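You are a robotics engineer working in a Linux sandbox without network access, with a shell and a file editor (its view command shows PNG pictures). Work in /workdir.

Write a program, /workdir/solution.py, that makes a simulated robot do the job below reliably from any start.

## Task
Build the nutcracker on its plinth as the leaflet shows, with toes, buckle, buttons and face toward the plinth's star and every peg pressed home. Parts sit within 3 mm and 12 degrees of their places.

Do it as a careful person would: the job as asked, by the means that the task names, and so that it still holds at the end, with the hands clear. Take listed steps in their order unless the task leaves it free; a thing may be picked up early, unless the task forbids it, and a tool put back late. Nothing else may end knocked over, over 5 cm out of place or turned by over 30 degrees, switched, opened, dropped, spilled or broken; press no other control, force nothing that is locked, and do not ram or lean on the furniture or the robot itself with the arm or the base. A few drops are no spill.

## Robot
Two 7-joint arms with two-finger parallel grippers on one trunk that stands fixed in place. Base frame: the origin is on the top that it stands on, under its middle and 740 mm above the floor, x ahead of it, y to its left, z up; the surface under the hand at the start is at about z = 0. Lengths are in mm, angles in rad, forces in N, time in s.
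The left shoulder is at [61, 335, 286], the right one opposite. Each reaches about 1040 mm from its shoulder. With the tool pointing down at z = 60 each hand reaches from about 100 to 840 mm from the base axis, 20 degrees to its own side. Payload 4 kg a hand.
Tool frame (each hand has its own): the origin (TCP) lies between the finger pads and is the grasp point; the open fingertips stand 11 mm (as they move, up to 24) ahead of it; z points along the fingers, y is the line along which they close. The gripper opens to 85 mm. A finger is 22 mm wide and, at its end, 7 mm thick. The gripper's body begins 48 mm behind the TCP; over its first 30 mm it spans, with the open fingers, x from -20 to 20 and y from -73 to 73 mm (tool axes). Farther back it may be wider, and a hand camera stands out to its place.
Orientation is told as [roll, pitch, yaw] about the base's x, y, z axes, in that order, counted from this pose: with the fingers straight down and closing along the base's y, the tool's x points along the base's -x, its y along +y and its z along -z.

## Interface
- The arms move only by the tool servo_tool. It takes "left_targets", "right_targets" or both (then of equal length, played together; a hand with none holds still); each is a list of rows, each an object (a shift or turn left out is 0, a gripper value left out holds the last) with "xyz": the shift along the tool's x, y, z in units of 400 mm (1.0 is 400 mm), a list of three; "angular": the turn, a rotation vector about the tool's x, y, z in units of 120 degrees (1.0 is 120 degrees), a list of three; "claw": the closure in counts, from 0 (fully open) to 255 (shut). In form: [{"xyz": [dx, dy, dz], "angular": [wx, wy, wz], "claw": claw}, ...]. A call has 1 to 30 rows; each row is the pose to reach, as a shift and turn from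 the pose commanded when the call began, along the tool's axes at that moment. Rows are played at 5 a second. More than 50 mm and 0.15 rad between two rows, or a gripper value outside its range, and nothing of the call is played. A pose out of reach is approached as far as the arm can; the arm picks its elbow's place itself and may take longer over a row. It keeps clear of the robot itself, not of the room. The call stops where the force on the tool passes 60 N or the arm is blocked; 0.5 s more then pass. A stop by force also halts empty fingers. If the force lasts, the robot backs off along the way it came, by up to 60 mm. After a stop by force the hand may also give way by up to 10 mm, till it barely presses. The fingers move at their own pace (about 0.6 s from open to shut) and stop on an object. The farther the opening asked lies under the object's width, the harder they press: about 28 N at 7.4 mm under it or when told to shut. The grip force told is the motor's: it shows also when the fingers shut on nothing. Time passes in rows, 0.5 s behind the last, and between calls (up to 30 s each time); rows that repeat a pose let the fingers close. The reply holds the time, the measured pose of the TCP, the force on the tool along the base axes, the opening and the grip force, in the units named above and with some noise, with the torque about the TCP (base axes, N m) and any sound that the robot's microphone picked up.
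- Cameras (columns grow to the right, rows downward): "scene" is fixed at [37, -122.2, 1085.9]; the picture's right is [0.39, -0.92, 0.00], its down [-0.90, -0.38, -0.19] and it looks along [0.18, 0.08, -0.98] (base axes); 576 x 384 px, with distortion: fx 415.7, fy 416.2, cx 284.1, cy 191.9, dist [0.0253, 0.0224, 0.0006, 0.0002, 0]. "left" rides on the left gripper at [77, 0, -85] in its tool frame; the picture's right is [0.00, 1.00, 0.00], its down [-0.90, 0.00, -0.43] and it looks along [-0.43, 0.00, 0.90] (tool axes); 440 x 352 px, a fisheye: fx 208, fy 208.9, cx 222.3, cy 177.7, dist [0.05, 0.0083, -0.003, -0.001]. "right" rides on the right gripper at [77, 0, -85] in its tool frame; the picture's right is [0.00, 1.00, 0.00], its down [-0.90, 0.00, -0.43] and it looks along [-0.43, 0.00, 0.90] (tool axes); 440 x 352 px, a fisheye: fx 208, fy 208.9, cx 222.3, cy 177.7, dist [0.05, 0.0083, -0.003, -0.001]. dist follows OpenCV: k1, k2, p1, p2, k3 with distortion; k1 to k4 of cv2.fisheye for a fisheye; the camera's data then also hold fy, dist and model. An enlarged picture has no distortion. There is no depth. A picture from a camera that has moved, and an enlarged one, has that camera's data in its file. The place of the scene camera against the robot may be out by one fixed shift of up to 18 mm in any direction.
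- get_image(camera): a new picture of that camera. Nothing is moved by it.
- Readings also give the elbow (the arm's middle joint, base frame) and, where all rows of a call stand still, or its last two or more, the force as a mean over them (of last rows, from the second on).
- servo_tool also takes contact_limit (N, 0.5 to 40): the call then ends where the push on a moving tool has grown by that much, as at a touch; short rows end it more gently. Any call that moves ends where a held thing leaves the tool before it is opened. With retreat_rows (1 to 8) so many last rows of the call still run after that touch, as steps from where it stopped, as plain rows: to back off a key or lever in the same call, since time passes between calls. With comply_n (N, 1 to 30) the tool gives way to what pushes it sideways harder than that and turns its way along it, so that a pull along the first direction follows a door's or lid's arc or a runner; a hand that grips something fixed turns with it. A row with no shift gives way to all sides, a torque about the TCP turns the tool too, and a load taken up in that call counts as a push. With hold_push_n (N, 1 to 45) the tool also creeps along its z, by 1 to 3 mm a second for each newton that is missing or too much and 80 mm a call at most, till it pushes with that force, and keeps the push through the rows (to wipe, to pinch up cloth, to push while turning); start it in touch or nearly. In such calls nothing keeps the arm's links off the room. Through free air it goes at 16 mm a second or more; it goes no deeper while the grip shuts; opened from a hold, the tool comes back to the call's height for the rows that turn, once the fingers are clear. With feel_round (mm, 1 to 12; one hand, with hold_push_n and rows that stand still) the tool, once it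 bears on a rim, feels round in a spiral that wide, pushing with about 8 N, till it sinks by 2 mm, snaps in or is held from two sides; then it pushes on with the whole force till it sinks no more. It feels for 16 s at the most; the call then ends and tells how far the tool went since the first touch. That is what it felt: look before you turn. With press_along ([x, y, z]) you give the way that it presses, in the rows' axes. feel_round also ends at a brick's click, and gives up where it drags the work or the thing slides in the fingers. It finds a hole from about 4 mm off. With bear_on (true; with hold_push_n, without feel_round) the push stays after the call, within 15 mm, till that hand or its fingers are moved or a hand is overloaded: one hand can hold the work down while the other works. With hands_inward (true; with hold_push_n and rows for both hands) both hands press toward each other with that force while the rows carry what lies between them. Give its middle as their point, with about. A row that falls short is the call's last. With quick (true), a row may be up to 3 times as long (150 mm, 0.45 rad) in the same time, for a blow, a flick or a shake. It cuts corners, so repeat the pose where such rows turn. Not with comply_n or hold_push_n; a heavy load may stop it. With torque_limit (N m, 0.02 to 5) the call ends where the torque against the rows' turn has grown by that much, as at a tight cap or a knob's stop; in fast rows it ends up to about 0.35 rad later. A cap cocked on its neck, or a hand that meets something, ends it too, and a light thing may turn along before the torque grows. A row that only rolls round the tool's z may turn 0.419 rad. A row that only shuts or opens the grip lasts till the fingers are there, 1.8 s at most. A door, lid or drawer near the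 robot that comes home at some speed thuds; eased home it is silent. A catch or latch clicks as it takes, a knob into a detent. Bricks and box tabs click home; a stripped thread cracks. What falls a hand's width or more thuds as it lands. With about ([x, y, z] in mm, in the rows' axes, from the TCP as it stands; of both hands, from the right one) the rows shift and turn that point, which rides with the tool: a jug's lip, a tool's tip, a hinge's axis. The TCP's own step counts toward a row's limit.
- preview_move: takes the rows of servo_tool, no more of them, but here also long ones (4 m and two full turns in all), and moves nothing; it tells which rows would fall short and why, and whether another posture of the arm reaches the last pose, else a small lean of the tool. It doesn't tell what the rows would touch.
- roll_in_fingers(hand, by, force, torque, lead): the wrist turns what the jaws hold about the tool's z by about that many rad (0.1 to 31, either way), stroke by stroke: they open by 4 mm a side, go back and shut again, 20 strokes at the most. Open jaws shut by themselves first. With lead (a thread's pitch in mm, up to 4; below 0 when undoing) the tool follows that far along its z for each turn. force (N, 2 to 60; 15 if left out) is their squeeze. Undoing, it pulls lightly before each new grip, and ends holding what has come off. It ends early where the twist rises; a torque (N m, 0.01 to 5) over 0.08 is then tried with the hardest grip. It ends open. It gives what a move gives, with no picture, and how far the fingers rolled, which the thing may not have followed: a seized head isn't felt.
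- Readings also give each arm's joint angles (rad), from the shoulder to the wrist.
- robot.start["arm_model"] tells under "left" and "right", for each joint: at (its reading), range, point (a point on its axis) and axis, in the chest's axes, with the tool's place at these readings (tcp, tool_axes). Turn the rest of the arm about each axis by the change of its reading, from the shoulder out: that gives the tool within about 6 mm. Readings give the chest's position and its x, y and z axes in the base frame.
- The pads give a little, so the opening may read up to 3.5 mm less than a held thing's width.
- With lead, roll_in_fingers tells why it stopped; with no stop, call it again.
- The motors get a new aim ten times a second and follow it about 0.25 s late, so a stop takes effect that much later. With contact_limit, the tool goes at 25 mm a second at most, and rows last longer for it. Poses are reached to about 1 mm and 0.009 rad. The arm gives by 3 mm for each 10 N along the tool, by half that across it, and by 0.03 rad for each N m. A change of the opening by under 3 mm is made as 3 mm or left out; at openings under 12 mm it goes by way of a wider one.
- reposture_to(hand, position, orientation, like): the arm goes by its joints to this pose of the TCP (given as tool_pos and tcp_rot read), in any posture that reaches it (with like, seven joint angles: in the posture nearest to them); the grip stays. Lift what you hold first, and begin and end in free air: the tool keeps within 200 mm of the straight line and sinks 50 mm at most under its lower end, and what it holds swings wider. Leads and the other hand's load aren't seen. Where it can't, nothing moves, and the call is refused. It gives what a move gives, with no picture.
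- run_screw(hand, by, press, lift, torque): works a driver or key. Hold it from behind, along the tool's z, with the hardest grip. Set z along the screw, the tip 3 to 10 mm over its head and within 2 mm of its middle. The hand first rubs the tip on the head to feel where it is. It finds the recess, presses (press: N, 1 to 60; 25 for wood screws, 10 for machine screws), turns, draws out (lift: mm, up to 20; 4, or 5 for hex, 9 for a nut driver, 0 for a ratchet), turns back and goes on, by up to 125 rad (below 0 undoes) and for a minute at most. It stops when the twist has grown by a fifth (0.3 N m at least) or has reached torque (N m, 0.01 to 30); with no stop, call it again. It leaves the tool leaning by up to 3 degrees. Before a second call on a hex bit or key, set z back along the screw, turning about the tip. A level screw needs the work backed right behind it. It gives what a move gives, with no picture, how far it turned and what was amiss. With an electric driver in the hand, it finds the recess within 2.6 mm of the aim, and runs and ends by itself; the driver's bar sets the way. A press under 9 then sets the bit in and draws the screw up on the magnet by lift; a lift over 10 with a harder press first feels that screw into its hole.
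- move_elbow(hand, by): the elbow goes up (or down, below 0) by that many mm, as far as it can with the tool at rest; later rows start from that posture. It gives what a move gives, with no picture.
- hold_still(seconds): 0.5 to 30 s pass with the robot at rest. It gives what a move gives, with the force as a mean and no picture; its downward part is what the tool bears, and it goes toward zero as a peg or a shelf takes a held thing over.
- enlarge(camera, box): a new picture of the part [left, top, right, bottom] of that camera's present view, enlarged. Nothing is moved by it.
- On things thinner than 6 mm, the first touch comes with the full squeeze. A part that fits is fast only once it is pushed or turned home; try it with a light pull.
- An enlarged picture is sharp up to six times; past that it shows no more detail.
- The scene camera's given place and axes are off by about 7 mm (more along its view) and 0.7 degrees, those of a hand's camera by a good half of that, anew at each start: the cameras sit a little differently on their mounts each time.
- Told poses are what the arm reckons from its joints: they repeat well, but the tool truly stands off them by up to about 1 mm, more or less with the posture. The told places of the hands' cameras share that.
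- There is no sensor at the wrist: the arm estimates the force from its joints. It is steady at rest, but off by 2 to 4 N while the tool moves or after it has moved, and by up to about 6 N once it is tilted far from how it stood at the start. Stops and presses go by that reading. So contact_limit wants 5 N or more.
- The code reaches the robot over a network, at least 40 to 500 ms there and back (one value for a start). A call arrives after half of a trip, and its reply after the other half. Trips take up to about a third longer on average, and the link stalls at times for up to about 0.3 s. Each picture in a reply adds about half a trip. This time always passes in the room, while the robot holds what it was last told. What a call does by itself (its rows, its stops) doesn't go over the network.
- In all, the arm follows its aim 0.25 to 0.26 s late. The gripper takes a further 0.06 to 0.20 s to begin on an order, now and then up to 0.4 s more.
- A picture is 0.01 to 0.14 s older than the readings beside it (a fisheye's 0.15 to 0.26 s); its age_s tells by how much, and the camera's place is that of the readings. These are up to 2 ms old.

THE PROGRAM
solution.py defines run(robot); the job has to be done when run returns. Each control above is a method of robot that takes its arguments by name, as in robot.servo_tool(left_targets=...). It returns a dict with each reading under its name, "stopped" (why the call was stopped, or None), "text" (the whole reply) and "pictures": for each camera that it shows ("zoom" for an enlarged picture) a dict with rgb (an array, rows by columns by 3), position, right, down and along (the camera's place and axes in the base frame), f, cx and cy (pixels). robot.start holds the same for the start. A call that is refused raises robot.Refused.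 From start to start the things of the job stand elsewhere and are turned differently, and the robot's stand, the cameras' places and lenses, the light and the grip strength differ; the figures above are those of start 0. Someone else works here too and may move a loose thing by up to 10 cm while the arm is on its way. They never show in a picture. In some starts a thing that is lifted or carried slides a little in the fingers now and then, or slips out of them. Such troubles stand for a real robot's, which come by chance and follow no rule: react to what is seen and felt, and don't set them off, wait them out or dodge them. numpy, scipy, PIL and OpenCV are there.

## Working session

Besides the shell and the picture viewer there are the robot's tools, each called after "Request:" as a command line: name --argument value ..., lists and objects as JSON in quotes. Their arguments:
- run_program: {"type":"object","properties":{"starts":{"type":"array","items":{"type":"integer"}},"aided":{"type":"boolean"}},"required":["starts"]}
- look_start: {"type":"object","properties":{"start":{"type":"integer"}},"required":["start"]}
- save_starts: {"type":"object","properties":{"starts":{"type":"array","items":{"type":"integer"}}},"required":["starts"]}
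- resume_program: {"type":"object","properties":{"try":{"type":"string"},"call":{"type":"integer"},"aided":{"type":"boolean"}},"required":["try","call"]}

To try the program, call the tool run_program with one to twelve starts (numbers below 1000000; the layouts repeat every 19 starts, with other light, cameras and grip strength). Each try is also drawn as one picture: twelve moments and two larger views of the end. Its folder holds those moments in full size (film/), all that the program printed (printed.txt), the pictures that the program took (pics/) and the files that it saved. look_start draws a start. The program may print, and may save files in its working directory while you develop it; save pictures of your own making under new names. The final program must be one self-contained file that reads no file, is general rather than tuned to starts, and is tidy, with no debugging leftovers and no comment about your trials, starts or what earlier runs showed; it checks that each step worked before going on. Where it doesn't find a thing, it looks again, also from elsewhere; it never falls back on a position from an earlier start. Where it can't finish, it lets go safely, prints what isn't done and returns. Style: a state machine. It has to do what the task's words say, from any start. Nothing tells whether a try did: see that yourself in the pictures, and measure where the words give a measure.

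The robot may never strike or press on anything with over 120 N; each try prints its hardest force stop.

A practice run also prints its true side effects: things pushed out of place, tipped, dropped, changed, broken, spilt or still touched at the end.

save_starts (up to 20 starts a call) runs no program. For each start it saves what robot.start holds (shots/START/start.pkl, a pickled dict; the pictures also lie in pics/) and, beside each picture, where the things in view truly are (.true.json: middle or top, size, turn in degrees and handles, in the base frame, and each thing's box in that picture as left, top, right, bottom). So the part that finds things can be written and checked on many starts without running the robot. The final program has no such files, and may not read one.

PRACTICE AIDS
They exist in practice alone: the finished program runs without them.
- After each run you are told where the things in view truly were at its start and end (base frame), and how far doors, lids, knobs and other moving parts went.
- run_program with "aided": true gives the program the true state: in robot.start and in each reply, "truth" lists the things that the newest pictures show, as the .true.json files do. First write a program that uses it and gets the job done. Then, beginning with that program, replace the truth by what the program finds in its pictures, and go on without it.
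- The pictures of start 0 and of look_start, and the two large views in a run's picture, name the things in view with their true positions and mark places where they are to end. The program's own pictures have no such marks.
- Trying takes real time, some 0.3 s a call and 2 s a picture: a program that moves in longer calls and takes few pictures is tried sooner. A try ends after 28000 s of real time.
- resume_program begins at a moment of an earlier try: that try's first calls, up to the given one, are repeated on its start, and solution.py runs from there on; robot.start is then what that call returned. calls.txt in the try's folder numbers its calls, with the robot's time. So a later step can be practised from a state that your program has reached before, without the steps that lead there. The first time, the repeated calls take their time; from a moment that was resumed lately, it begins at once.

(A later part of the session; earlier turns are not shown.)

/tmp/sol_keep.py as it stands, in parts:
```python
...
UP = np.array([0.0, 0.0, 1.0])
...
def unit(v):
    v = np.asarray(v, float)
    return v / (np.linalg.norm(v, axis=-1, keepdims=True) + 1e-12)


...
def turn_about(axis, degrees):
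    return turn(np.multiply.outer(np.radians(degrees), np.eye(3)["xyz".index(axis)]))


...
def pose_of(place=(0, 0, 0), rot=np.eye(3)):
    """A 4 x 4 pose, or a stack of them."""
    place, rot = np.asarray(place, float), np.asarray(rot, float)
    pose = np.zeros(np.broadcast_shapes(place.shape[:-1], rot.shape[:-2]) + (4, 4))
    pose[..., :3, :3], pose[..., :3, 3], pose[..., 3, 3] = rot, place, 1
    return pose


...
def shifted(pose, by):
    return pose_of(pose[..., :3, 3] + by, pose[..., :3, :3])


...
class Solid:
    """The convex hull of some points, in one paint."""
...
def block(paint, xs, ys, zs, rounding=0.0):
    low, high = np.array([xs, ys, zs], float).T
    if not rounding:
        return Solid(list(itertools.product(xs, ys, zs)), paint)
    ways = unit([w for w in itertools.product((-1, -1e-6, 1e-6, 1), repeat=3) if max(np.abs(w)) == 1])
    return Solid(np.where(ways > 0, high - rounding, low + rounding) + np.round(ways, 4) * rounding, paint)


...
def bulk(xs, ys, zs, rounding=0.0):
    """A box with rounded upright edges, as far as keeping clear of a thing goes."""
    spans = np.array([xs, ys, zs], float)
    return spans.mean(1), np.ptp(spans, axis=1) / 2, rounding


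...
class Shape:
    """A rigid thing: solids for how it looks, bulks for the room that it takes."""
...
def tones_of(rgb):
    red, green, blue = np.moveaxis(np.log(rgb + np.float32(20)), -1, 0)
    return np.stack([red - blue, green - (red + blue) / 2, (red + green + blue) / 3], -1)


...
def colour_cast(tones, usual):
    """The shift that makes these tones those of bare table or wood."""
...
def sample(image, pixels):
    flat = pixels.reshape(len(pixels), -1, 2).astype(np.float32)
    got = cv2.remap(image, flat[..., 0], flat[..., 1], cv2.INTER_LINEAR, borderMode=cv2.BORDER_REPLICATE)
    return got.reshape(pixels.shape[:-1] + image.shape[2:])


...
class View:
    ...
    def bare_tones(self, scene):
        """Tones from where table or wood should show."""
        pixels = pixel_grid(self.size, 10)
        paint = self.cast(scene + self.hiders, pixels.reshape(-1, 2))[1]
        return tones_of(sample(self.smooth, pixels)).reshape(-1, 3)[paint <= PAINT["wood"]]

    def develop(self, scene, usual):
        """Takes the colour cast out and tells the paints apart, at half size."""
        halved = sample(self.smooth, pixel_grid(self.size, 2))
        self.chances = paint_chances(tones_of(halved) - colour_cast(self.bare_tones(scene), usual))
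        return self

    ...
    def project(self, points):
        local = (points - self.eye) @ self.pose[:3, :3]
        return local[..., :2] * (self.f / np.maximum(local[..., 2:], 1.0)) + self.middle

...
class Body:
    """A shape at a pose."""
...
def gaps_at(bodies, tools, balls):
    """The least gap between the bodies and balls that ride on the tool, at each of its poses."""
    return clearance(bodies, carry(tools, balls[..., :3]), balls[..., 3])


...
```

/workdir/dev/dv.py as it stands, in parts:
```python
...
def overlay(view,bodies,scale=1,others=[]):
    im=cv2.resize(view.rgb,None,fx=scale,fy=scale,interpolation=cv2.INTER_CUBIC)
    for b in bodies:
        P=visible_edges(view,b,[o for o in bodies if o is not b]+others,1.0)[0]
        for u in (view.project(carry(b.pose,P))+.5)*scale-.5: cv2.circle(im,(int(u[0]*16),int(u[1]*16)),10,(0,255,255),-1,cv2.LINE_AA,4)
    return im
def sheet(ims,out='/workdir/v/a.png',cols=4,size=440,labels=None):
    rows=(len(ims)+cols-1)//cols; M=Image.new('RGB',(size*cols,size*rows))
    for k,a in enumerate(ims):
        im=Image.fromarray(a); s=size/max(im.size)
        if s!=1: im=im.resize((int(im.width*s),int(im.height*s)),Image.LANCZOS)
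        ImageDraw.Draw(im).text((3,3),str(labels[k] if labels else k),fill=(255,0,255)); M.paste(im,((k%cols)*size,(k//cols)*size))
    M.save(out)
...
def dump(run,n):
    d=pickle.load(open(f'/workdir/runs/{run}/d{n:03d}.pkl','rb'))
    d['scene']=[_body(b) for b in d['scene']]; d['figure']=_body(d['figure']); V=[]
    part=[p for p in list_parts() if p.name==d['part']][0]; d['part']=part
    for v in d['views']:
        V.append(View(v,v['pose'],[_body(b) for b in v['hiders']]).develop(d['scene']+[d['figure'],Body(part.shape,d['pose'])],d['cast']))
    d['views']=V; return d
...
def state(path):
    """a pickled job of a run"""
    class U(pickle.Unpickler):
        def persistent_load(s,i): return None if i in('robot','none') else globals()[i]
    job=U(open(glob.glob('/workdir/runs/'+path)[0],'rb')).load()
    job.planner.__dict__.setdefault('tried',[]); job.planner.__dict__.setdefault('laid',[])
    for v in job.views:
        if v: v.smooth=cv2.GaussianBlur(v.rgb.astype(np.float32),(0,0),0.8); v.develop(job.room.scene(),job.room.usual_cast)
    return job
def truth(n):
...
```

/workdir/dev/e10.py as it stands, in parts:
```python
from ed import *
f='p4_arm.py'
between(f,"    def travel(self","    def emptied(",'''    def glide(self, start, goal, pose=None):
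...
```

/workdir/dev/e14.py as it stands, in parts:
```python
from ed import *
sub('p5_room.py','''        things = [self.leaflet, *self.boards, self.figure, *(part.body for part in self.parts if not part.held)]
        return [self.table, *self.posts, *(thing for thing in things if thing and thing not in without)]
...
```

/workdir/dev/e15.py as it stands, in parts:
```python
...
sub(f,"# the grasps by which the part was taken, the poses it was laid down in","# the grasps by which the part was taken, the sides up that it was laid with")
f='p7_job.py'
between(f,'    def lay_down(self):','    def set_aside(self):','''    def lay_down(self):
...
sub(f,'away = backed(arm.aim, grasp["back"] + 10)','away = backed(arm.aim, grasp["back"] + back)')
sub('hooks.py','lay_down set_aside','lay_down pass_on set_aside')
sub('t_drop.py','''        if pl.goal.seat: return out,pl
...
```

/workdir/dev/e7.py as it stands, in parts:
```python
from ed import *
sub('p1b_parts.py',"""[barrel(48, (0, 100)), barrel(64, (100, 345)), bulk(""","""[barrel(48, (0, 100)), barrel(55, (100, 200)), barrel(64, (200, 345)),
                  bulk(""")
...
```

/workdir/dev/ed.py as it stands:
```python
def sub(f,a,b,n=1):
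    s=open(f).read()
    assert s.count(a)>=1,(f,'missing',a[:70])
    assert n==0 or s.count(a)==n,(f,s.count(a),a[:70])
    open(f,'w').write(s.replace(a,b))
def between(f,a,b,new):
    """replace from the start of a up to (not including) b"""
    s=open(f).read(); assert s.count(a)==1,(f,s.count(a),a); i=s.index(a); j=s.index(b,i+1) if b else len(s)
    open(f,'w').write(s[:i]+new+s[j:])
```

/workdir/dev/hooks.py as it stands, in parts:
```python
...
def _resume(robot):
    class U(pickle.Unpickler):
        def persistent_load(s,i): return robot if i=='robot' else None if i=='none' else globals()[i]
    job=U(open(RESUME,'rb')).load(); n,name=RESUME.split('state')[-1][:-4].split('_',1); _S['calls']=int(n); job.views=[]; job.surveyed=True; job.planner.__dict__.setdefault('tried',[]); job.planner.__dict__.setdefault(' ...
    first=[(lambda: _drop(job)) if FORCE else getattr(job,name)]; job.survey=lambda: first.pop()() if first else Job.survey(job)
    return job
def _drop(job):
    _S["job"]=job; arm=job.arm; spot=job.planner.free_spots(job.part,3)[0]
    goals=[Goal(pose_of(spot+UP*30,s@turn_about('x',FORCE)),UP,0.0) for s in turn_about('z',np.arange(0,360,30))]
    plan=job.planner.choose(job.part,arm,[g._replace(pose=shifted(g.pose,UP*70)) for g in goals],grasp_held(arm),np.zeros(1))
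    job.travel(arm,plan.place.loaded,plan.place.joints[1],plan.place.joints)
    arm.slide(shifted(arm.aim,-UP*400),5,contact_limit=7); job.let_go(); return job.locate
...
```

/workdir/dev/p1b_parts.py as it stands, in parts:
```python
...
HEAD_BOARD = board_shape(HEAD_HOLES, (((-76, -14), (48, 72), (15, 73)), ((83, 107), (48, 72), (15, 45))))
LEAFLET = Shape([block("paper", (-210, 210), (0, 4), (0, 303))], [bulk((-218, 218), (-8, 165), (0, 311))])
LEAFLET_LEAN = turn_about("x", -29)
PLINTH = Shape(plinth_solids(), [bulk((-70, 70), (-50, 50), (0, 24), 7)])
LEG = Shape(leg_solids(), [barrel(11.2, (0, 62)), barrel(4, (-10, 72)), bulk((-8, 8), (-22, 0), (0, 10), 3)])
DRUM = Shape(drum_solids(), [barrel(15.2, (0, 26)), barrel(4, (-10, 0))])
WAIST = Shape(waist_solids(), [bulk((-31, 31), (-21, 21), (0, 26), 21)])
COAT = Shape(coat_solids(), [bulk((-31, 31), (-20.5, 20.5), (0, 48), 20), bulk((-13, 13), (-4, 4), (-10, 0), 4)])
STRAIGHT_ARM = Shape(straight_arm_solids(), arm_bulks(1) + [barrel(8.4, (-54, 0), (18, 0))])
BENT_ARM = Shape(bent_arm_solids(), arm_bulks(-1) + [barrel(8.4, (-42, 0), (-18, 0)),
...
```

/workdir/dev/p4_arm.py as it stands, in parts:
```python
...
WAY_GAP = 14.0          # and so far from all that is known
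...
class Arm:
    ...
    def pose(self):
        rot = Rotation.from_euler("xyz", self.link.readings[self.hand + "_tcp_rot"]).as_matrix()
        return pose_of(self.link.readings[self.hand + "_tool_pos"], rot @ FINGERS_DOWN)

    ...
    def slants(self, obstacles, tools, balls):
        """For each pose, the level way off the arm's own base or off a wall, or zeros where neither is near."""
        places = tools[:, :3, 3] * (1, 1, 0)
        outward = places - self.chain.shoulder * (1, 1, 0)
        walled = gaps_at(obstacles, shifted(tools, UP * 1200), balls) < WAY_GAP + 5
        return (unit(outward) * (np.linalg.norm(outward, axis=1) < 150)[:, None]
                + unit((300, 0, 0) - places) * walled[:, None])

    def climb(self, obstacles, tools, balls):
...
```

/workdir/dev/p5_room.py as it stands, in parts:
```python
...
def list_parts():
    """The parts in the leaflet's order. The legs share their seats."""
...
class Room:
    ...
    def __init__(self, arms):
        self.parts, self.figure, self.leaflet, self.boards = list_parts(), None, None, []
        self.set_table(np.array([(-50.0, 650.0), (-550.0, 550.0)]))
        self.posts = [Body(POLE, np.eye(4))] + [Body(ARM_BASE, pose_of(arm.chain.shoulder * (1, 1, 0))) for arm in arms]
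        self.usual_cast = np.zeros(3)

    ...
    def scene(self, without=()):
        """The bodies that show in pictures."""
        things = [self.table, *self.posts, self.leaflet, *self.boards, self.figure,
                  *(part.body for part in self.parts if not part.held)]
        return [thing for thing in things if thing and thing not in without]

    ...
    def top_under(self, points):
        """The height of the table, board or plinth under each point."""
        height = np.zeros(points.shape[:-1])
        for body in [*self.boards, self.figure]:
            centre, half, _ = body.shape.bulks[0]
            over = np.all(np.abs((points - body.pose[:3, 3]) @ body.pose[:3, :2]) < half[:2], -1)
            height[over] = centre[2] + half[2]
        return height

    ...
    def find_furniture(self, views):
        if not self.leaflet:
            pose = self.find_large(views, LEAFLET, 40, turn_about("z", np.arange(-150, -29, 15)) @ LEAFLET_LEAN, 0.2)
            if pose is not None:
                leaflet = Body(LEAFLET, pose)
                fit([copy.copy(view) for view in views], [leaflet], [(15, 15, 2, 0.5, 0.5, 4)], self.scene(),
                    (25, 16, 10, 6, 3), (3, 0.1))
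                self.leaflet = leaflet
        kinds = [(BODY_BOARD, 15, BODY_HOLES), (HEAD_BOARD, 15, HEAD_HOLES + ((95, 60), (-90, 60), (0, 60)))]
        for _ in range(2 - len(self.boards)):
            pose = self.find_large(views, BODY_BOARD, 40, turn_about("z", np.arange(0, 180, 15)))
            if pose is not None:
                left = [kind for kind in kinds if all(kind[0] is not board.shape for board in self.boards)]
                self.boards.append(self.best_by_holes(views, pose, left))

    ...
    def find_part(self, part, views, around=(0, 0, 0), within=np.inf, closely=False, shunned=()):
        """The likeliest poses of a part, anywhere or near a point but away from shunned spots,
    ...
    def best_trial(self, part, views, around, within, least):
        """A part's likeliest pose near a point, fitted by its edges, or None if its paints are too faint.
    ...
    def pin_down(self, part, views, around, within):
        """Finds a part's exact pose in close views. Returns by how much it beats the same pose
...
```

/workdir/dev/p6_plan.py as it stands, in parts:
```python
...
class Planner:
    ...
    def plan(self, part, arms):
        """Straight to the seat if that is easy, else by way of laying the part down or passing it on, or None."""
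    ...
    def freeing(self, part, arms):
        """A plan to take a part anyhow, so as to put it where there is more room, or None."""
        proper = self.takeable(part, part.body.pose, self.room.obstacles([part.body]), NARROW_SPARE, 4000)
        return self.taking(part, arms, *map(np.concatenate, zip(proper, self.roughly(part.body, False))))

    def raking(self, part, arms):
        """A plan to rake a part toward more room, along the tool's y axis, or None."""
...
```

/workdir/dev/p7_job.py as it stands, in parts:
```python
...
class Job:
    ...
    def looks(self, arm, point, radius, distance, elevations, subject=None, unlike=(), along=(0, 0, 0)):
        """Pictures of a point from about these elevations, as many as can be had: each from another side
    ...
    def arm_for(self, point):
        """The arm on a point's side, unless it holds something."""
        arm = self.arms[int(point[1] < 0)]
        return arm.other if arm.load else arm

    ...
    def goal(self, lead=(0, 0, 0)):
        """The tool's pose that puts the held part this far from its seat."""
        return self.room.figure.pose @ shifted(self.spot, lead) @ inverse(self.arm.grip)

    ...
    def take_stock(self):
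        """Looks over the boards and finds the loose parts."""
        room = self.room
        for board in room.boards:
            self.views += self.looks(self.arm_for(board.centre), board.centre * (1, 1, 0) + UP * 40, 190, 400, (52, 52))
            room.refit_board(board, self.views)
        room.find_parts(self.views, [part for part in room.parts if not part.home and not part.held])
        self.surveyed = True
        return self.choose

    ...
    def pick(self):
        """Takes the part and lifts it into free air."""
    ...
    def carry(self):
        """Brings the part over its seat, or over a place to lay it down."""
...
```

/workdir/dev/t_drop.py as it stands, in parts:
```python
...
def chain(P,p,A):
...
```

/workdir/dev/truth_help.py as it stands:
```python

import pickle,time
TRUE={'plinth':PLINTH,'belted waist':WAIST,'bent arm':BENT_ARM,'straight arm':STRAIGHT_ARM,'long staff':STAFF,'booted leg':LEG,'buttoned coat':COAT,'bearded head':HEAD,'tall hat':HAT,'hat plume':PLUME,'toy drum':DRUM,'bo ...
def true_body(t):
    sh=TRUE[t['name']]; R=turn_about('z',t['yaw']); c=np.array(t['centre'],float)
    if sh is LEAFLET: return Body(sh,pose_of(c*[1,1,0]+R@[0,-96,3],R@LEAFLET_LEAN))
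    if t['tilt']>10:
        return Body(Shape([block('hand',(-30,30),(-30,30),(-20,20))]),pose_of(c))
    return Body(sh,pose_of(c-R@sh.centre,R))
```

View /workdir/v/a.png

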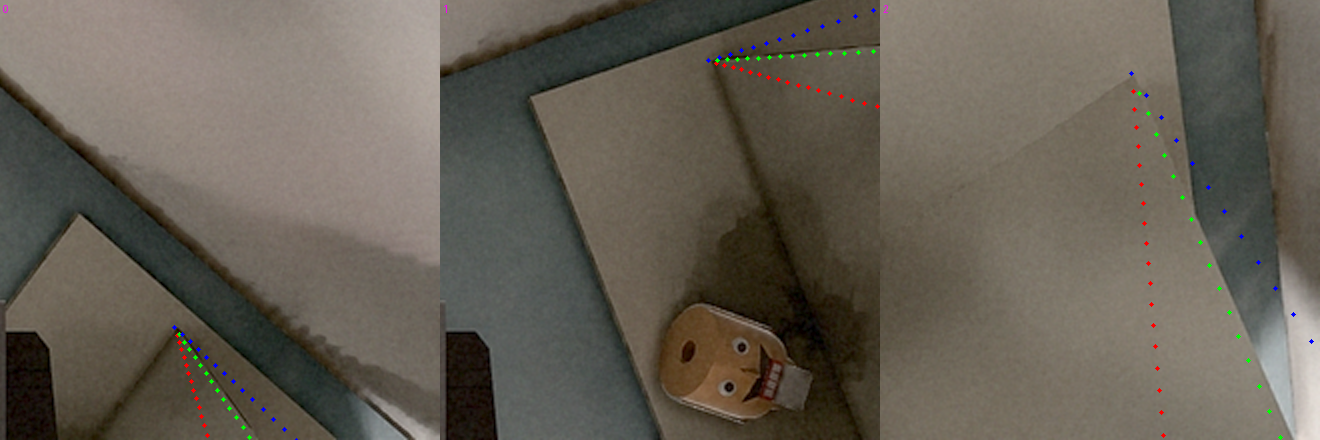

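```bash
cd /workdir/dev; cat > e16.py <<'E'
from ed import *
sub('p1b_parts.py','''LEAFLET = Shape([block("paper", (-210, 210), (0, 4), (0, 303))], [bulk((-218, 218), (-8, 165), (0, 311))])
LEAFLET_LEAN = turn_about("x", -29)
''','''LEAFLET = Shape([block("paper", (-210, 210), (0, 4), (0, 303))],
                [bulk((-217, 217), (-8, 9), (0, 311)), bulk((-133, 133), (0, 165), (0, 311))])
LEAFLET_LEAN = turn_about("x", -29)
EASEL = Shape([block("paper", (-210, 210), (0, 190), (0, 3)),
               Solid([(x, y, z) for x in (-126, 126) for y, z in ((7, 3), (180, 3), (121, 208))], "paper")],
              [bulk((-212, 212), (0, 192), (0, 3))])
EASEL_NOOKS = ((-170, 70, 20), (170, 70, 20))       # where a part can roll under the leaflet
''')
sub('p5_room.py','''        self.parts, self.figure, self.leaflet, self.boards = list_parts(), None, None, []
''','''        self.parts, self.boards = list_parts(), []
        self.figure = self.leaflet = self.easel = None
''')
sub('p5_room.py','''self.leaflet, *self.boards, self.figure,
''','''self.leaflet, self.easel, *self.boards, self.figure,
''')
sub('p5_room.py','''        """The height of the table, board or plinth under each point."""''','''        """The height of the table, easel, board or plinth under each point."""''')
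sub('p5_room.py','''        for body in [*self.boards, self.figure]:
            centre, half, _ = body.shape.bulks[0]
            over = np.all(np.abs((points - body.pose[:3, 3]) @ body.pose[:3, :2]) < half[:2], -1)
''','''        for body in [self.easel, *self.boards, self.figure]:
            centre, half, _ = body.shape.bulks[0]
            over = np.all(np.abs((points - body.pose[:3, 3]) @ body.pose[:3, :2] - centre[:2]) < half[:2], -1)
''')
sub('p5_room.py','''                self.leaflet = leaflet
''','''                yaw = np.degrees(np.arctan2(leaflet.pose[1, 0], leaflet.pose[0, 0]))
                self.leaflet = leaflet
                self.easel = Body(EASEL, pose_of(leaflet.pose[:3, 3] * (1, 1, 0), turn_about("z", yaw)))
''')
sub('p4_arm.py','''        """For each pose, the level way off the arm's own base or off a wall, or zeros where neither is near."""
        places = tools[:, :3, 3] * (1, 1, 0)
        outward = places - self.chain.shoulder * (1, 1, 0)
        walled = gaps_at(obstacles, shifted(tools, UP * 1200), balls) < WAY_GAP + 5
        return (unit(outward) * (np.linalg.norm(outward, axis=1) < 150)[:, None]
                + unit((300, 0, 0) - places) * walled[:, None])
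''','''        """For each pose, the level way off the arm's own base, off a wall or out from under the leaflet,
        or zeros where none of these is near."""
        places = tools[:, :3, 3] * (1, 1, 0)
        outward = places - self.chain.shoulder * (1, 1, 0)
        leaflets = [body for body in obstacles if body.shape is LEAFLET]
        roofed = np.any([gaps_at(leaflets, shifted(tools, UP * up), balls) < 2 for up in (40, 80, 120)], 0)
        walled = gaps_at(obstacles, shifted(tools, UP * 1200), balls) < WAY_GAP + 5
        return (unit(outward) * (np.linalg.norm(outward, axis=1) < 150)[:, None]
                + np.where(roofed[:, None], np.sign(places) * (0, 3, 0), unit((300, 0, 0) - places) * walled[:, None]))
''')
sub('p7_job.py','''        """Looks over the boards and finds the loose parts."""
        room = self.room
''','''        """Looks over the boards, at later times also under the leaflet, and finds the loose parts."""
        room = self.room
        for nook in carry(room.easel.pose, EASEL_NOOKS) if self.surveys > 1 else ():
            self.views += self.looks(self.arm_for(nook), nook, 130, 300, [40])
''')
E
python3 e16.py; grep -n "def board_shape" -A8 p1b_parts.py | cut -c1-150; cat t_pin.py t_pl.py t_bt.py
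```

```text
85:def board_shape(holes, rack=()):
86-    return Shape([block("wood", (-135, 135), (-110, 110), (0, 15)), *(block("wood", *spans) for spans in rack),
87-                  *(hole(15, 4.5, at) for at in holes)],
88-                 [bulk((-135, 135), (-110, 110), (0, 15)), *(bulk(*spans) for spans in rack)])
89-
90-
91-def arm_bulks(side):
92-    return [bulk(np.multiply(side, (-7, 27)), (-9, 9), (0, 6)), bulk((-2.5, 2.5), (-5, 5), (-11.5, 0))]
93-
from dv import *
class R(Room):
    def __init__(s,d):
        s.sc=d['scene']+[d['figure']]; s.boards=[b for b in d['scene'] if b.shape in(BODY_BOARD,HEAD_BOARD)]; s.figure=d['figure']; s.parts=[]; s.leaflet=[b for b in d['scene'] if b.shape is LEAFLET][0]; s.posts=[b for b in d['scene'] if b.shape in (POLE,ARM_BASE)]; s.set_table(np.array([(-50,720.),(-650,650)]))
    def scene(s,without=()): return s.sc
for a in sys.argv[1:]:
  run,ns=a.split(':')
  for n in (map(int,ns.split(',')) if ns!='all' else [int(f.split('/o')[-1][:3]) for f in sorted(glob.glob(f'../runs/{run}/o*_pin_*'))]):
    d=dump(run,n); r=R(d); p=d['part']; p.body=Body(p.shape,d['pose']); t=time.time(); m=r.pin_down(p,d['views'],p.body.centre,40)
    print(run,n,p.name,len(d['views']),m and round(m),p.body.centre.round(0),'turned',round(degrees_between(p.body.pose[:3,2],d['pose'][:3,2])),f'{time.time()-t:.0f}s',flush=True)
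from dv import *
for f in sys.argv[1:]:
    run,n=f.split(':'); job=state(f'{run}/state{n}_pick.pkl'); part=job.part; P=job.planner; P.tried=[]; t=time.time()
    p=P.plan(part,job.arms)
    print(f,part.name,part.body.pose[2,:3],p and (p.arm.hand,round(float(p.cost),1),round(float(p.goal.cost),1),p.goal.seat or (p.goal.pose[:3,3],p.goal.pose[2,:3]),p.grasp['tool'][:3,3],int(degrees_between(p.place.inner[:3,2],-UP))),round(time.time()-t))
exec(open('t_pin.py').read().split('for a in sys.argv')[0])
d=dump('020_start27',76); r=R(d); p=d['part']; p.body=Body(p.shape,pose_of((365,71,8))); t=time.time()
T=r.best_trial(p,d['views'][:1],np.array([365,71,8.]),125,.5); print(T.body.centre,T.share,time.time()-t)
```

```bash
cd /workdir/dev; python3 - <<'E'
from ed import *
fix='''
    if 'easel' not in job.room.__dict__: L=job.room.leaflet.pose; job.room.easel=Body(EASEL,pose_of(L[:3,3]*(1,1,0),turn_about('z',np.degrees(np.arctan2(L[1,0],L[0,0])))))
'''
s=open('hooks.py').read(); s=s.replace("\n    first=[(lambda: _drop(job))",fix+"    first=[(lambda: _drop(job))"); open('hooks.py','w').write(s)
s=open('dv.py').read(); s=s.replace("\n    for v in job.views:\n",fix+"    for v in job.views:\n"); open('dv.py','w').write(s)
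E
cat > t_nook.py <<'E'
from dv import *
job=state('033_start71/state627_choose.pkl'); r=job.room; p=job.part
d=dump('033_start71',59); V=d['views']
for v in V: v.develop(r.scene(),r.usual_cast)
print(p.body.centre); t=time.time()
T=r.best_trial(p,V[:1],p.body.centre,125,.5); print(T.body.centre,T.share,T.quality,time.time()-t); p.body=T.body
print(r.pin_down(p,V,p.body.centre,40),p.body.centre,p.body.pose[:3,:3])
sheet([overlay(v,[p.body,r.easel,r.leaflet]) for v in V],cols=2)
P=job.planner
def show(p): print(p and (p.arm.hand,round(float(p.cost),1),round(float(p.goal.cost),1),p.goal.seat or p.goal.pose[:3,3],p.grasp['tool'][:3,3],p.grasp['rough'],p.pick.inner[:3,2],p.pick.inner[:3,3],p.pick.loaded[:3,3],p.pick.empty[:3,3]),round(time.time()-t))
show(P.plan(p,job.arms)); show(P.freeing(p,job.arms)); show(P.raking(p,job.arms))
E
python3 t_nook.py
```

```text
[551.15 248.64  16.93]Traceback (most recent call last):
  File "/workdir/dev/t_nook.py", line 6, in <module>
    T=r.best_trial(p,V[:1],p.body.centre,125,.5); print(T.body.centre,T.share,T.quality,time.time()-t); p.body=T.body
                                                        ^^^^^^
AttributeError: 'NoneType' object has no attribute 'body'
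```

View /workdir/v/a.png

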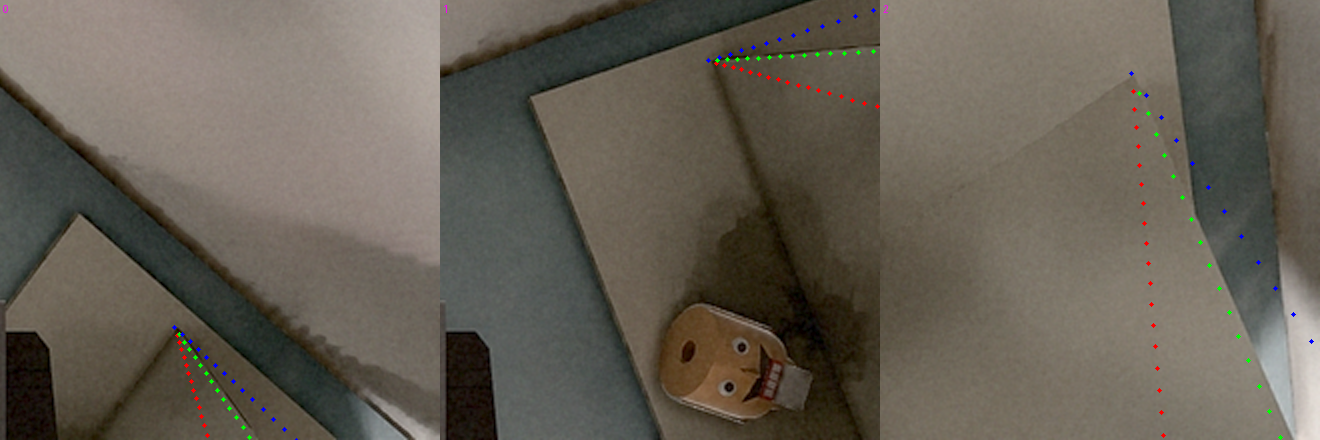

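```bash
cd /workdir/dev; cat p2c_search.py; cat p1c_tones.py | cut -c1-130 | head -32; cat > t_nook2.py <<'E'
from dv import *
job=state('033_start71/state627_choose.pkl'); r=job.room; p=job.part
C=np.array([(120,160,190),(200,160,80),(0,160,0),(255,0,0),(0,0,255),(255,230,0),(255,255,255),(0,0,0),(255,150,150),(60,60,60),(90,90,90),(255,255,255)],float)
ims=[]
for n,k in((59,0),(59,1),(79,0),(79,1)):
    v=dump('033_start71',n)['views'][k]; v.develop(r.scene(),r.usual_cast); ch=v.chances[...,:9]
    ims+=[v.rgb,np.uint8(np.clip(ch@C[:9]+(1-ch.sum(-1,keepdims=True))*(255,0,255),0,255))]
    print(colour_cast(v.bare_tones(r.scene()),r.usual_cast),r.usual_cast, tones_of(sample(v.smooth,v.project(np.array([[[601,166,37.],[650,190,3]]])))))
    q=r.find_part(p,[v],np.array([601,166,20.]),60,True); print(len(q[0]) and carry(q[0][0],p.shape.centre),q[1][:2],q[2])
sheet(ims,size=330)
E
python3 t_nook2.py
```

```text
# ---------------------------------------------------------------- searching for poses

class Witness:
    """Views that vouch for poses of a shape by its paints, given the rest of the scene."""

    def __init__(self, views, scene):
        self.views, self.evidence = views, [view.evidence(scene) for view in views]

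    def weigh(self, shape, poses, count):
        """For each pose: the log odds summed over the area that shows, and that area (square mm)."""
        points, normals, paints, patch = shape.skin(count)
        points, normals = np.float32(points.T), np.float32(normals.T)
        total, shown = np.zeros(len(poses)), np.zeros(len(poses))
        centres = carry(poses, shape.centre)
        for view, (odds, depth) in zip(self.views, self.evidence):
            far = np.linalg.norm(centres - view.eye, axis=1)
            near = np.nonzero(view.inside(view.project(centres), -view.f * shape.radius / far.min()))[0]
            if not len(near):
                continue
            seen = np.float32(inverse(view.pose) @ poses[near])
            local = seen[:, :3, :3] @ points + seen[:, :3, 3:]
            x, y, z = local[:, 0], local[:, 1], np.maximum(local[:, 2], 20)
            length = np.sqrt(x * x + y * y + z * z)
            column = np.floor((x / z * view.f + view.middle[0] + 0.5) / 2).astype(np.int32)
            row = np.floor((y / z * view.f + view.middle[1] + 0.5) / 2).astype(np.int32)
            inside = (column >= 0) & (column < depth.shape[1]) & (row >= 0) & (row < depth.shape[0])
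            index = (row * depth.shape[1] + column) * inside
            facing = np.maximum(-np.sum((seen[:, :3, :3] @ normals) * local, 1), 0) / length
            area = facing * (inside & (length < depth.ravel()[index] + 3)) * (np.median(far[near]) / length) ** 2
            total[near] += patch * np.sum(area * odds.ravel()[index * odds.shape[2] + paints], 1)
            shown[near] += patch * area.sum(1)
        return total, shown

    def standing_out(self, points, paints):
        """Whether one of these paints shows at each point in all views that see it, and in some."""
        least = np.full(len(points), np.inf)
        for view, (odds, depth) in zip(self.views, self.evidence):
            pixels = view.project(points)
            column, row = np.clip((pixels + 0.5) // 2, 0, view.size // 2 - 1).astype(int).T
            sees = view.inside(pixels) & (np.linalg.norm(points - view.eye, axis=1) < depth[row, column] + 3)
            best = cv2.dilate(cv2.blur(odds[..., paints].max(-1), (3, 3)), np.ones((5, 5), np.uint8))
            least[sees] = np.minimum(least, best[row, column])[sees]
        return np.isfinite(least) & (least > 0.7)

    def search(self, shape, seeds, spread, keep=12, settle=None, rounds=9):
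        """Climbs from the best of the seeds by random steps of about the spread (six values, mm and
        degrees, base axes). Returns the poses reached and their scores, best first."""
        random = np.random.default_rng(len(seeds))
        scores = np.concatenate([self.weigh(shape, batch, 60)[0]
                                 for batch in np.array_split(seeds, len(seeds) // 4000 + 1)])
        poses = seeds[distinct(shape, seeds, scores, keep, max(spread[:3]) * 1.5)]
        for number in range(rounds):
            steps = random.normal(size=(len(poses), 30, 6)) * spread * 0.78 ** number
            steps *= random.random(steps.shape) < 0.6
            steps[..., 3:] = np.radians(steps[..., 3:])
            steps[:, 0] = 0
            tried = nudged(poses[:, None], steps, carry(poses, shape.centre)[:, None]).reshape(-1, 4, 4)
            tried = settle(shape, tried) if settle else tried
            scores = self.weigh(shape, tried, 200 if number < rounds - 3 else 700)[0].reshape(len(poses), -1)
            poses, scores = tried.reshape(-1, 30, 4, 4)[np.arange(len(poses)), scores.argmax(1)], scores.max(1)
            order = np.argsort(-scores)[:max(3, len(poses) * 3 // 4) if number > 1 else None]
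            poses, scores = poses[order], scores[order]
        return poses, scores


Trial = collections.namedtuple("Trial", "body score hits share quality")


def judge(witness, scene, shape, pose, slack=(4, 4, 4, 8, 8, 8)):
    """Fits a shape by its edges from a rough pose, and weighs edges and paints together."""
    body = Body(shape, pose)
    hits, count = fit([copy.copy(view) for view in witness.views], [body], [slack], scene,
                      view_slack=(0.5, 0.1))[0][0].sum(0)
    (odds,), (area,) = witness.weigh(shape, body.pose[None], 700)
    return Trial(body, odds + 14 * (hits - 0.3 * count), hits, hits / (count + 10), odds / (area + 30))


def distinct(shape, poses, scores, count, spacing):
    """The numbers of the best poses that differ from each other."""
    order = np.argsort(-scores)[:3000]
    marks = carry(poses[order], shape.centre + np.vstack([np.eye(3), -np.eye(3)]) * min(shape.radius, 60) / 2)
    chosen, free = [], np.ones(len(order), bool)
    while free.any() and len(chosen) < count:
        chosen.append(free.argmax())
        free &= np.linalg.norm(marks - marks[chosen[-1]], axis=2).max(1) > spacing
    return order[chosen]


@functools.lru_cache(None)
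def resting_turns(shape):
    """Rotations in which a shape can lie or stand on a level top, all yaws included."""
    hull = ConvexHull(shape.corners)
    middle = shape.skin(200)[0].mean(0)
    downs = hull.equations[:, :3]
    heights = -(downs @ middle + hull.equations[:, 3])
    feet = middle + downs * heights[:, None]
    spans = np.linalg.norm(np.ptp(shape.corners[hull.simplices], axis=1), axis=1)
    steady = ((feet @ downs.T + hull.equations[:, 3]).max(1) < 0.05) & (spans > 0.45 * heights)
    chosen = []
    for down in downs[steady][np.argsort(heights[steady])]:
        if all(degrees_between(down, other) > 35 for other in chosen):
            chosen.append(down)
    lying = np.swapaxes(frame_along(-np.array(chosen)), 1, 2)
    return (turn_about("z", np.arange(0, 360, 20))[:, None] @ lying).reshape(-1, 3, 3)


@functools.lru_cache(None)
def resting_heights(shape):
    """How high a shape's centre is in each of those rotations."""
    return -((shape.corners - shape.centre) @ resting_turns(shape)[:, 2].T).min(0)


def poses_at(shape, centres, turns):
    """The shape with its centre at each of the places, in each of the rotations."""
    return pose_of(centres[:, None] - turns @ shape.centre, turns).reshape(-1, 4, 4)


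# ---------------------------------------------------------------- colours

# How each paint looks in light and shade, as Gaussians over (warmth, greenness, brightness):
# paint, weight, mean and the lower triangle of the covariance's Cholesky factor.
TONES = (
    ("table", 0.84, (-0.114, 0.017, 5.103), (0.021, 0.001, 0.009, -0.050, -0.023, 0.174)),
    ("table", 0.09, (-0.040, 0.026, 4.851), (0.042, 0.002, 0.010, -0.058, -0.016, 0.232)),
    ("table", 0.07, (-0.085, 0.033, 4.601), (0.033, -0.001, 0.016, 0.011, -0.118, 0.193)),
    ("wood", 0.86, (0.425, 0.045, 5.155), (0.068, 0.011, 0.012, -0.098, -0.026, 0.157)),
    ("wood", 0.12, (0.596, 0.090, 4.726), (0.090, 0.018, 0.016, -0.086, -0.047, 0.202)),
    ("green", 0.79, (-0.356, 0.615, 4.259), (0.123, -0.038, 0.055, 0.001, -0.044, 0.172)),
    ("green", 0.21, (-0.198, 0.294, 4.551), (0.149, -0.099, 0.110, 0.309, -0.207, 0.236)),
    ("red", 0.40, (1.228, -0.598, 4.283), (0.350, -0.139, 0.091, -0.269, 0.026, 0.221)),
    ("red", 0.31, (1.587, -0.358, 4.243), (0.154, -0.039, 0.072, -0.065, 0.032, 0.184)),
    ("red", 0.29, (1.501, -0.155, 3.927), (0.188, -0.018, 0.097, -0.143, -0.019, 0.207)),
    ("blue", 0.67, (-0.863, -0.154, 4.014), (0.241, -0.061, 0.098, 0.032, 0.044, 0.282)),
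    ("blue", 0.33, (-0.040, -0.196, 4.176), (0.380, 0.133, 0.132, 0.118, 0.237, 0.256)),
    ("gold", 0.79, (1.477, 0.480, 4.549), (0.160, 0.042, 0.046, -0.087, -0.040, 0.197)),
    ("gold", 0.13, (0.436, 0.100, 5.262), (0.186, 0.025, 0.041, -0.038, -0.029, 0.164)),
    ("gold", 0.08, (1.029, 0.308, 4.661), (0.171, 0.045, 0.060, -0.087, -0.095, 0.320)),
    ("white", 0.80, (0.055, -0.008, 5.340), (0.037, 0.001, 0.010, -0.058, -0.016, 0.168)),
    ("white", 0.14, (0.199, 0.006, 4.884), (0.077, 0.011, 0.013, -0.157, -0.033, 0.202)),
    ("white", 0.06, (-0.024, 0.015, 5.211), (0.038, -0.006, 0.013, -0.123, 0.012, 0.178)),
    ("black", 0.81, (0.042, -0.056, 3.863), (0.164, -0.017, 0.052, 0.017, -0.020, 0.279)),
    ("black", 0.19, (0.698, 0.097, 3.779), (0.192, 0.059, 0.049, 0.059, 0.043, 0.206)),
    ("skin", 0.92, (0.506, -0.036, 5.136), (0.072, 0.003, 0.017, -0.068, -0.032, 0.177)),
    ("skin", 0.08, (0.653, 0.002, 4.713), (0.084, 0.009, 0.021, -0.039, -0.008, 0.173)),
)
[ 0.08  0.01 -0.25] [ 0.04  0.   -0.02] [[[ 0.47 -0.05  3.93]
  [ 0.24  0.02  4.52]]]
[609.08 169.88  20.07] [-74.24 -75.77] -0.07210626429571503
[ 0.1   0.02 -0.4 ] [ 0.04  0.   -0.02] [[[0.18 0.01 4.62]
  [0.21 0.01 4.78]]]
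[589.7  172.22  24.06] [164.53  35.26] 0.17038607220783417
[ 0.08  0.02 -0.65] [ 0.04  0.   -0.02] [[[ 0.31 -0.03  4.21]
  [ 0.27  0.03  4.42]]]
[599.72 169.91  19.21] [554.83 533.23] 0.3302194104206677
[ 0.1   0.02 -0.39] [ 0.04  0.   -0.02] [[[0.17 0.01 4.69]
  [0.21 0.02 4.81]]]
[615.99 175.3   20.5 ] [434.01 321.62] 0.2949695443866224
```

View /workdir/v/a.png

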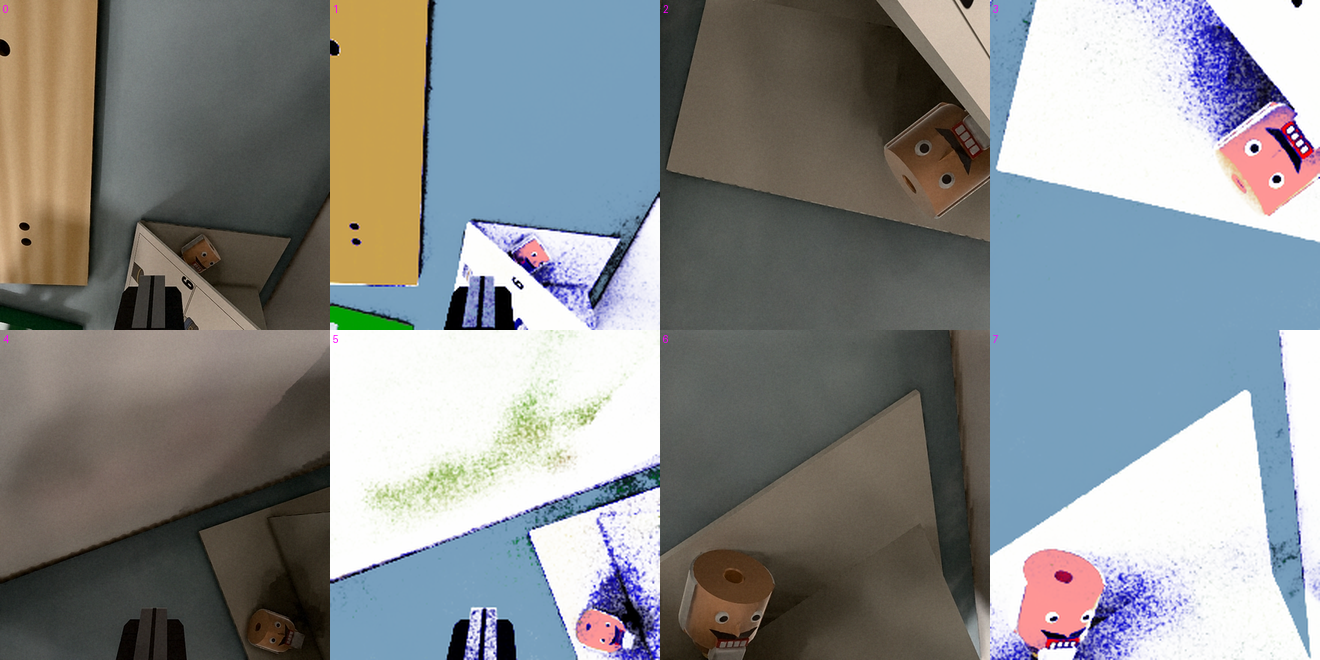

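```bash
cd /workdir/dev; sed -i 's/EASEL = Shape(\[block("paper"/EASEL = Shape([block("white"/; s/(121, 208))\], "paper")/(121, 208))], "white")/' p1b_parts.py; python3 t_nook2.py | grep -v "^\[ 0\|^  \["; python3 t_nook.py; cat t_stock.py; for s in 64 70 66 61 65; do echo == $s; grep -n -B3 -A7 "not where it was seen\|does not stand" ../runs/033_start$s/log.txt | cut -c1-200 | head -24; done
```

```text
[609.58 173.56  22.63] [1639.86 1598.86] 1.3392889465213684
[599.71 164.66  25.05] [1608.36 1539.46] 1.5482825522085821
[600.46 169.21  20.12] [3338.56 3238.62] 1.9162150082530427
[605.59 171.18  22.89] [2799.49 2559.06] 1.6768341310227495
[551.15 248.64  16.93]
[607.62 175.19  19.87] 0.20452695563221485 1.2072687337026098 0.4010591506958008
None [607.62 175.19  19.87] [[-0.52 -0.62 -0.58]
 [ 0.72 -0.68  0.09]
 [-0.45 -0.38  0.81]]
None 15
None 15
None 15
exec(open('dv.py').read())
def check(job,n):
    T=truth(n); out=[]
    for p in job.room.parts:
        ts=[t for t in T if TRUE[t['name']] is p.shape]
        if not p.body: out.append(f'{p.name} NONE'); continue
        e=min(np.linalg.norm(p.body.centre-t['centre']) for t in ts)
        if e>5: out.append(f'{p.name} {e:.0f} {p.body.centre.round()}')
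    return out
if __name__=='__main__':
  for r in sys.argv[1:]:
    n=int(r.split('start')[1]); job=state(os.path.relpath(sorted(glob.glob(f'/workdir/runs/{r}/stock*.pkl'),key=os.path.getmtime)[0],'/workdir/runs')); t=time.time()
    Q={}; f=Room.find_part
    def g(s,part,*a,**k):
        x=f(s,part,*a,**k); Q[part.name]=x[2]; return x
    Room.find_part=g; job.room.find_parts(job.views,job.room.parts); Room.find_part=f
    print(r,len(job.views),check(job,n),' '.join(f'{Q[p.name]:.1f}' for p in job.room.parts),f'{time.time()-t:.0f}s')
== 64
65-CHOOSE second leg #244 t=556 real=722
66-LOCATE drum #244 t=556 real=722
67-   pin o020 None [504.8 297.6  21.4] tilt 22 first 0.19/1.1 best[1] 0.19/1.1
68:RECOVER drum #251 t=570 real=732 it is not where it was seen
69-SURVEY drum #251 t=570 real=732
70-TAKE_STOCK drum #286 t=649 real=798
71-   [ -50.  705. -715.  565.] figure [368.5 -90.7  -0.1] [array([ 325.6, -370.2,   36.3]), array([323.7, 200.2,   7.7])]
72-   drum [ 265.4 -359.5   22.7] tilt 0; waist [269.9 135.5  28.9] tilt 2; coat [376.3 131.5  34.4] tilt 0; straight arm [ 385.5 -358.9   48.9] tilt 1; bent arm [ 371.5 -291.2   54.3] tilt 1; head [5
73-CHOOSE drum #302 t=683 real=843
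74-LOCATE drum #302 t=683 real=843
75-   pin o024 4387.0 [ 265.  -358.7   25.3] tilt 1 first 0.77/2.0 best[0] 0.77/2.0
== 70
49-CHOOSE second leg #198 t=346 real=483
50-LOCATE drum #198 t=346 real=483
51-   pin o016 None [503.8 455.8  15.2] tilt 59 
52:RECOVER drum #207 t=364 real=497 it is not where it was seen
53-SURVEY drum #207 t=364 real=497
54-TAKE_STOCK drum #246 t=446 real=563
55-   [ -50.  745. -705.  555.] figure [337.1 -77.3   0. ] [array([375.2, 200.2,   7.6]), array([ 396.7, -374.9,   36. ])]
56-   drum [ 206.  -377.2   17.6] tilt 2; waist [347.8 163.6  27.5] tilt 0; coat [427.4 131.3  34.6] tilt 1; straight arm [ 458.2 -365.7   49.2] tilt 0; bent arm [ 446.8 -298.9   55. ] tilt 1; head [5
57-CHOOSE drum #262 t=475 real=617
58-LOCATE drum #262 t=475 real=617
59-   pin o020 3849.0 [ 205.3 -376.1   21.2] tilt 1 first 0.68/1.8 best[0] 0.68/1.8
== 66
290-RECOVER plume #816 t=1686 real=2030 stopped in row 9 (left hand): the held thing left the tool; the commanded pose is now the measured one
291-CHOOSE plume #816 t=1686 real=2030
292-LOCATE plume #816 t=1686 real=2030
293:RECOVER plume #825 t=1708 real=2048 it is not where it was seen
294-SURVEY plume #825 t=1708 real=2048
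295-TAKE_STOCK plume #852 t=1755 real=2093
296-   [ -50.  755. -565.  715.] figure [402.4  -2.9  -0.2] [array([386. , 350. ,   6.9]), array([ 392.3, -242.6,   36.2])]
297-   plume [302.9  60.8   8. ] tilt 88; staff [ 452.7 -338.    96. ] tilt 1
298-CHOOSE plume #868 t=1790 real=2129
299-LOCATE plume #868 t=1790 real=2129
300-   pin o081 3270.0 [304.   59.3   7.1] tilt 90 first 0.86/2.5 best[0] 0.86/2.5
== 61
253-CHOOSE hat #745 t=1456 real=1883
254-LOCATE plume #745 t=1456 real=1883
255-   pin o070 None [ 315.1 -289.7   25.4] tilt 3 first 0.87/0.8 best[1] 0.87/0.8
256:RECOVER plume #752 t=1471 real=1894 it is not where it was seen
257-SURVEY plume #752 t=1471 real=1894
258-TAKE_STOCK plume #784 t=1530 real=1941
259-   [ -50.  755. -555.  715.] figure [386.   36.8  -0.2] [array([375.1, 350.5,   7.9]), array([ 374.8, -220.2,   36.7])]
260-   plume [ 247.6 -250.8   12.6] tilt 73; staff [ 434.  -315.3   96.9] tilt 0
261-CHOOSE plume #800 t=1563 real=1971
262-LOCATE plume #800 t=1563 real=1971
263-   pin o074 2154.0 [ 314.9 -290.2   24.1] tilt 2 first 0.75/1.8 best[1] 0.76/1.8
== 65
124-    #405 r lim=None claw=138 w=39.6 F=[-1.5 -3.  -0.6] off=  
125-VERIFY drum #407 t=874 real=1062
126-   gauge o033 off [ 1.9 -0.2  9.4] 2.8 fig [-0.5  0.  -0.1] first 0.61/1.4 best[2] 0.61/1.4 moved [3.6 2.7]
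127:RECOVER drum #410 t=876 real=1065 it does not stand in its seat
128-CHOOSE drum #410 t=876 real=1065
129-LOCATE drum #410 t=876 real=1065
130-   pin o034 4551.0 [ 335.7 -117.9   37.7] tilt 4 first 0.64/2.1 best[0] 0.64/2.1
131-VERIFY drum #421 t=898 real=1082
132-   gauge o035 off [-0.3 -0.4  3.9] 4.2 fig [-0.   1.2  0.3] first 0.74/1.5 moved [1.9 0.8]
133-PRESS drum #427 t=910 real=1093
134-    #428 r lim=None claw=255 w=0.0 F=[ 0.7  1.  -0.5] off=  
```

```bash
cd /workdir/dev; cat > t_nook.py <<'E'
from dv import *
job=state('033_start71/state627_choose.pkl'); r=job.room; p=job.part
D={n:dump('033_start71',n)['views'] for n in (59,79)}
for v in D[59]+D[79]: v.develop(r.scene(),r.usual_cast)
t=time.time(); p.body.pose=shifted(p.body.pose,(50,-80,0))
for V in (D[59],D[79],[D[59][0],D[79][1]],D[59]+D[79]):
    T=r.best_trial(p,V,np.array([607,175,20.]),40,.5); print(T.body.centre,T.body.pose[:3,2],T.share,T.quality,time.time()-t)
p.body=T.body
print(r.pin_down(p,V,p.body.centre,40),p.body.centre,p.body.pose[:3,:3])
sheet([overlay(v,[p.body,r.easel,r.leaflet]) for v in V],cols=4)
P=job.planner
def show(p): print(p and (p.arm.hand,round(float(p.cost),1),round(float(p.goal.cost),1),p.goal.seat or p.goal.pose[:3,3],p.grasp['tool'][:3,3],p.grasp['rough'],p.pick.inner[:3,2],p.pick.inner[:3,3],p.pick.loaded[:3,3],p.pick.empty[:3,3]),round(time.time()-t))
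show(P.plan(p,job.arms)); show(P.freeing(p,job.arms)); show(P.raking(p,job.arms))
pickle.dump(p.body.pose,open('nook.pkl','wb'))
E
python3 t_nook.py
```

```text
[601.12 158.51  18.77] [0.35 0.82 0.44] 0.21135918339602863 1.3282252236743317 0.9609899520874023
[601.09 165.75  21.67] [0.67 0.74 0.01] 0.47335767270688384 1.7820860380194938 1.328200101852417
[600.94 166.25  21.36] [0.67 0.74 0.01] 0.4873579746194518 1.581128722126163 1.7940254211425781
[600.91 165.65  21.51] [0.67 0.74 0.01] 0.47941659524717883 1.5991005665519566 2.5605697631835938
8911.7549208862 [600.91 165.65  21.51] [[ 0.74  0.11  0.67]
 [-0.66 -0.09  0.74]
 [ 0.14 -0.99  0.01]]
('left', 6.0, 0.0, (0, 12, 160), array([ -4.29, -20.22,  39.65]), np.False_, array([-0.11, -0.56, -0.82]), array([612.23, 188.43,  39.84]), array([612.23, 356.43, 144.84]), array([616.97, 308.18, 134.29])) 6
('left', 6.7, 0.0, array([590.99, 154.39,  20.12]), array([ -4.29, -20.22,  39.65]), np.False_, array([-0.11, -0.56, -0.82]), array([612.23, 188.43,  39.84]), array([612.23, 356.43, 144.84]), array([616.97, 308.18, 134.29])) 6
None 7
```

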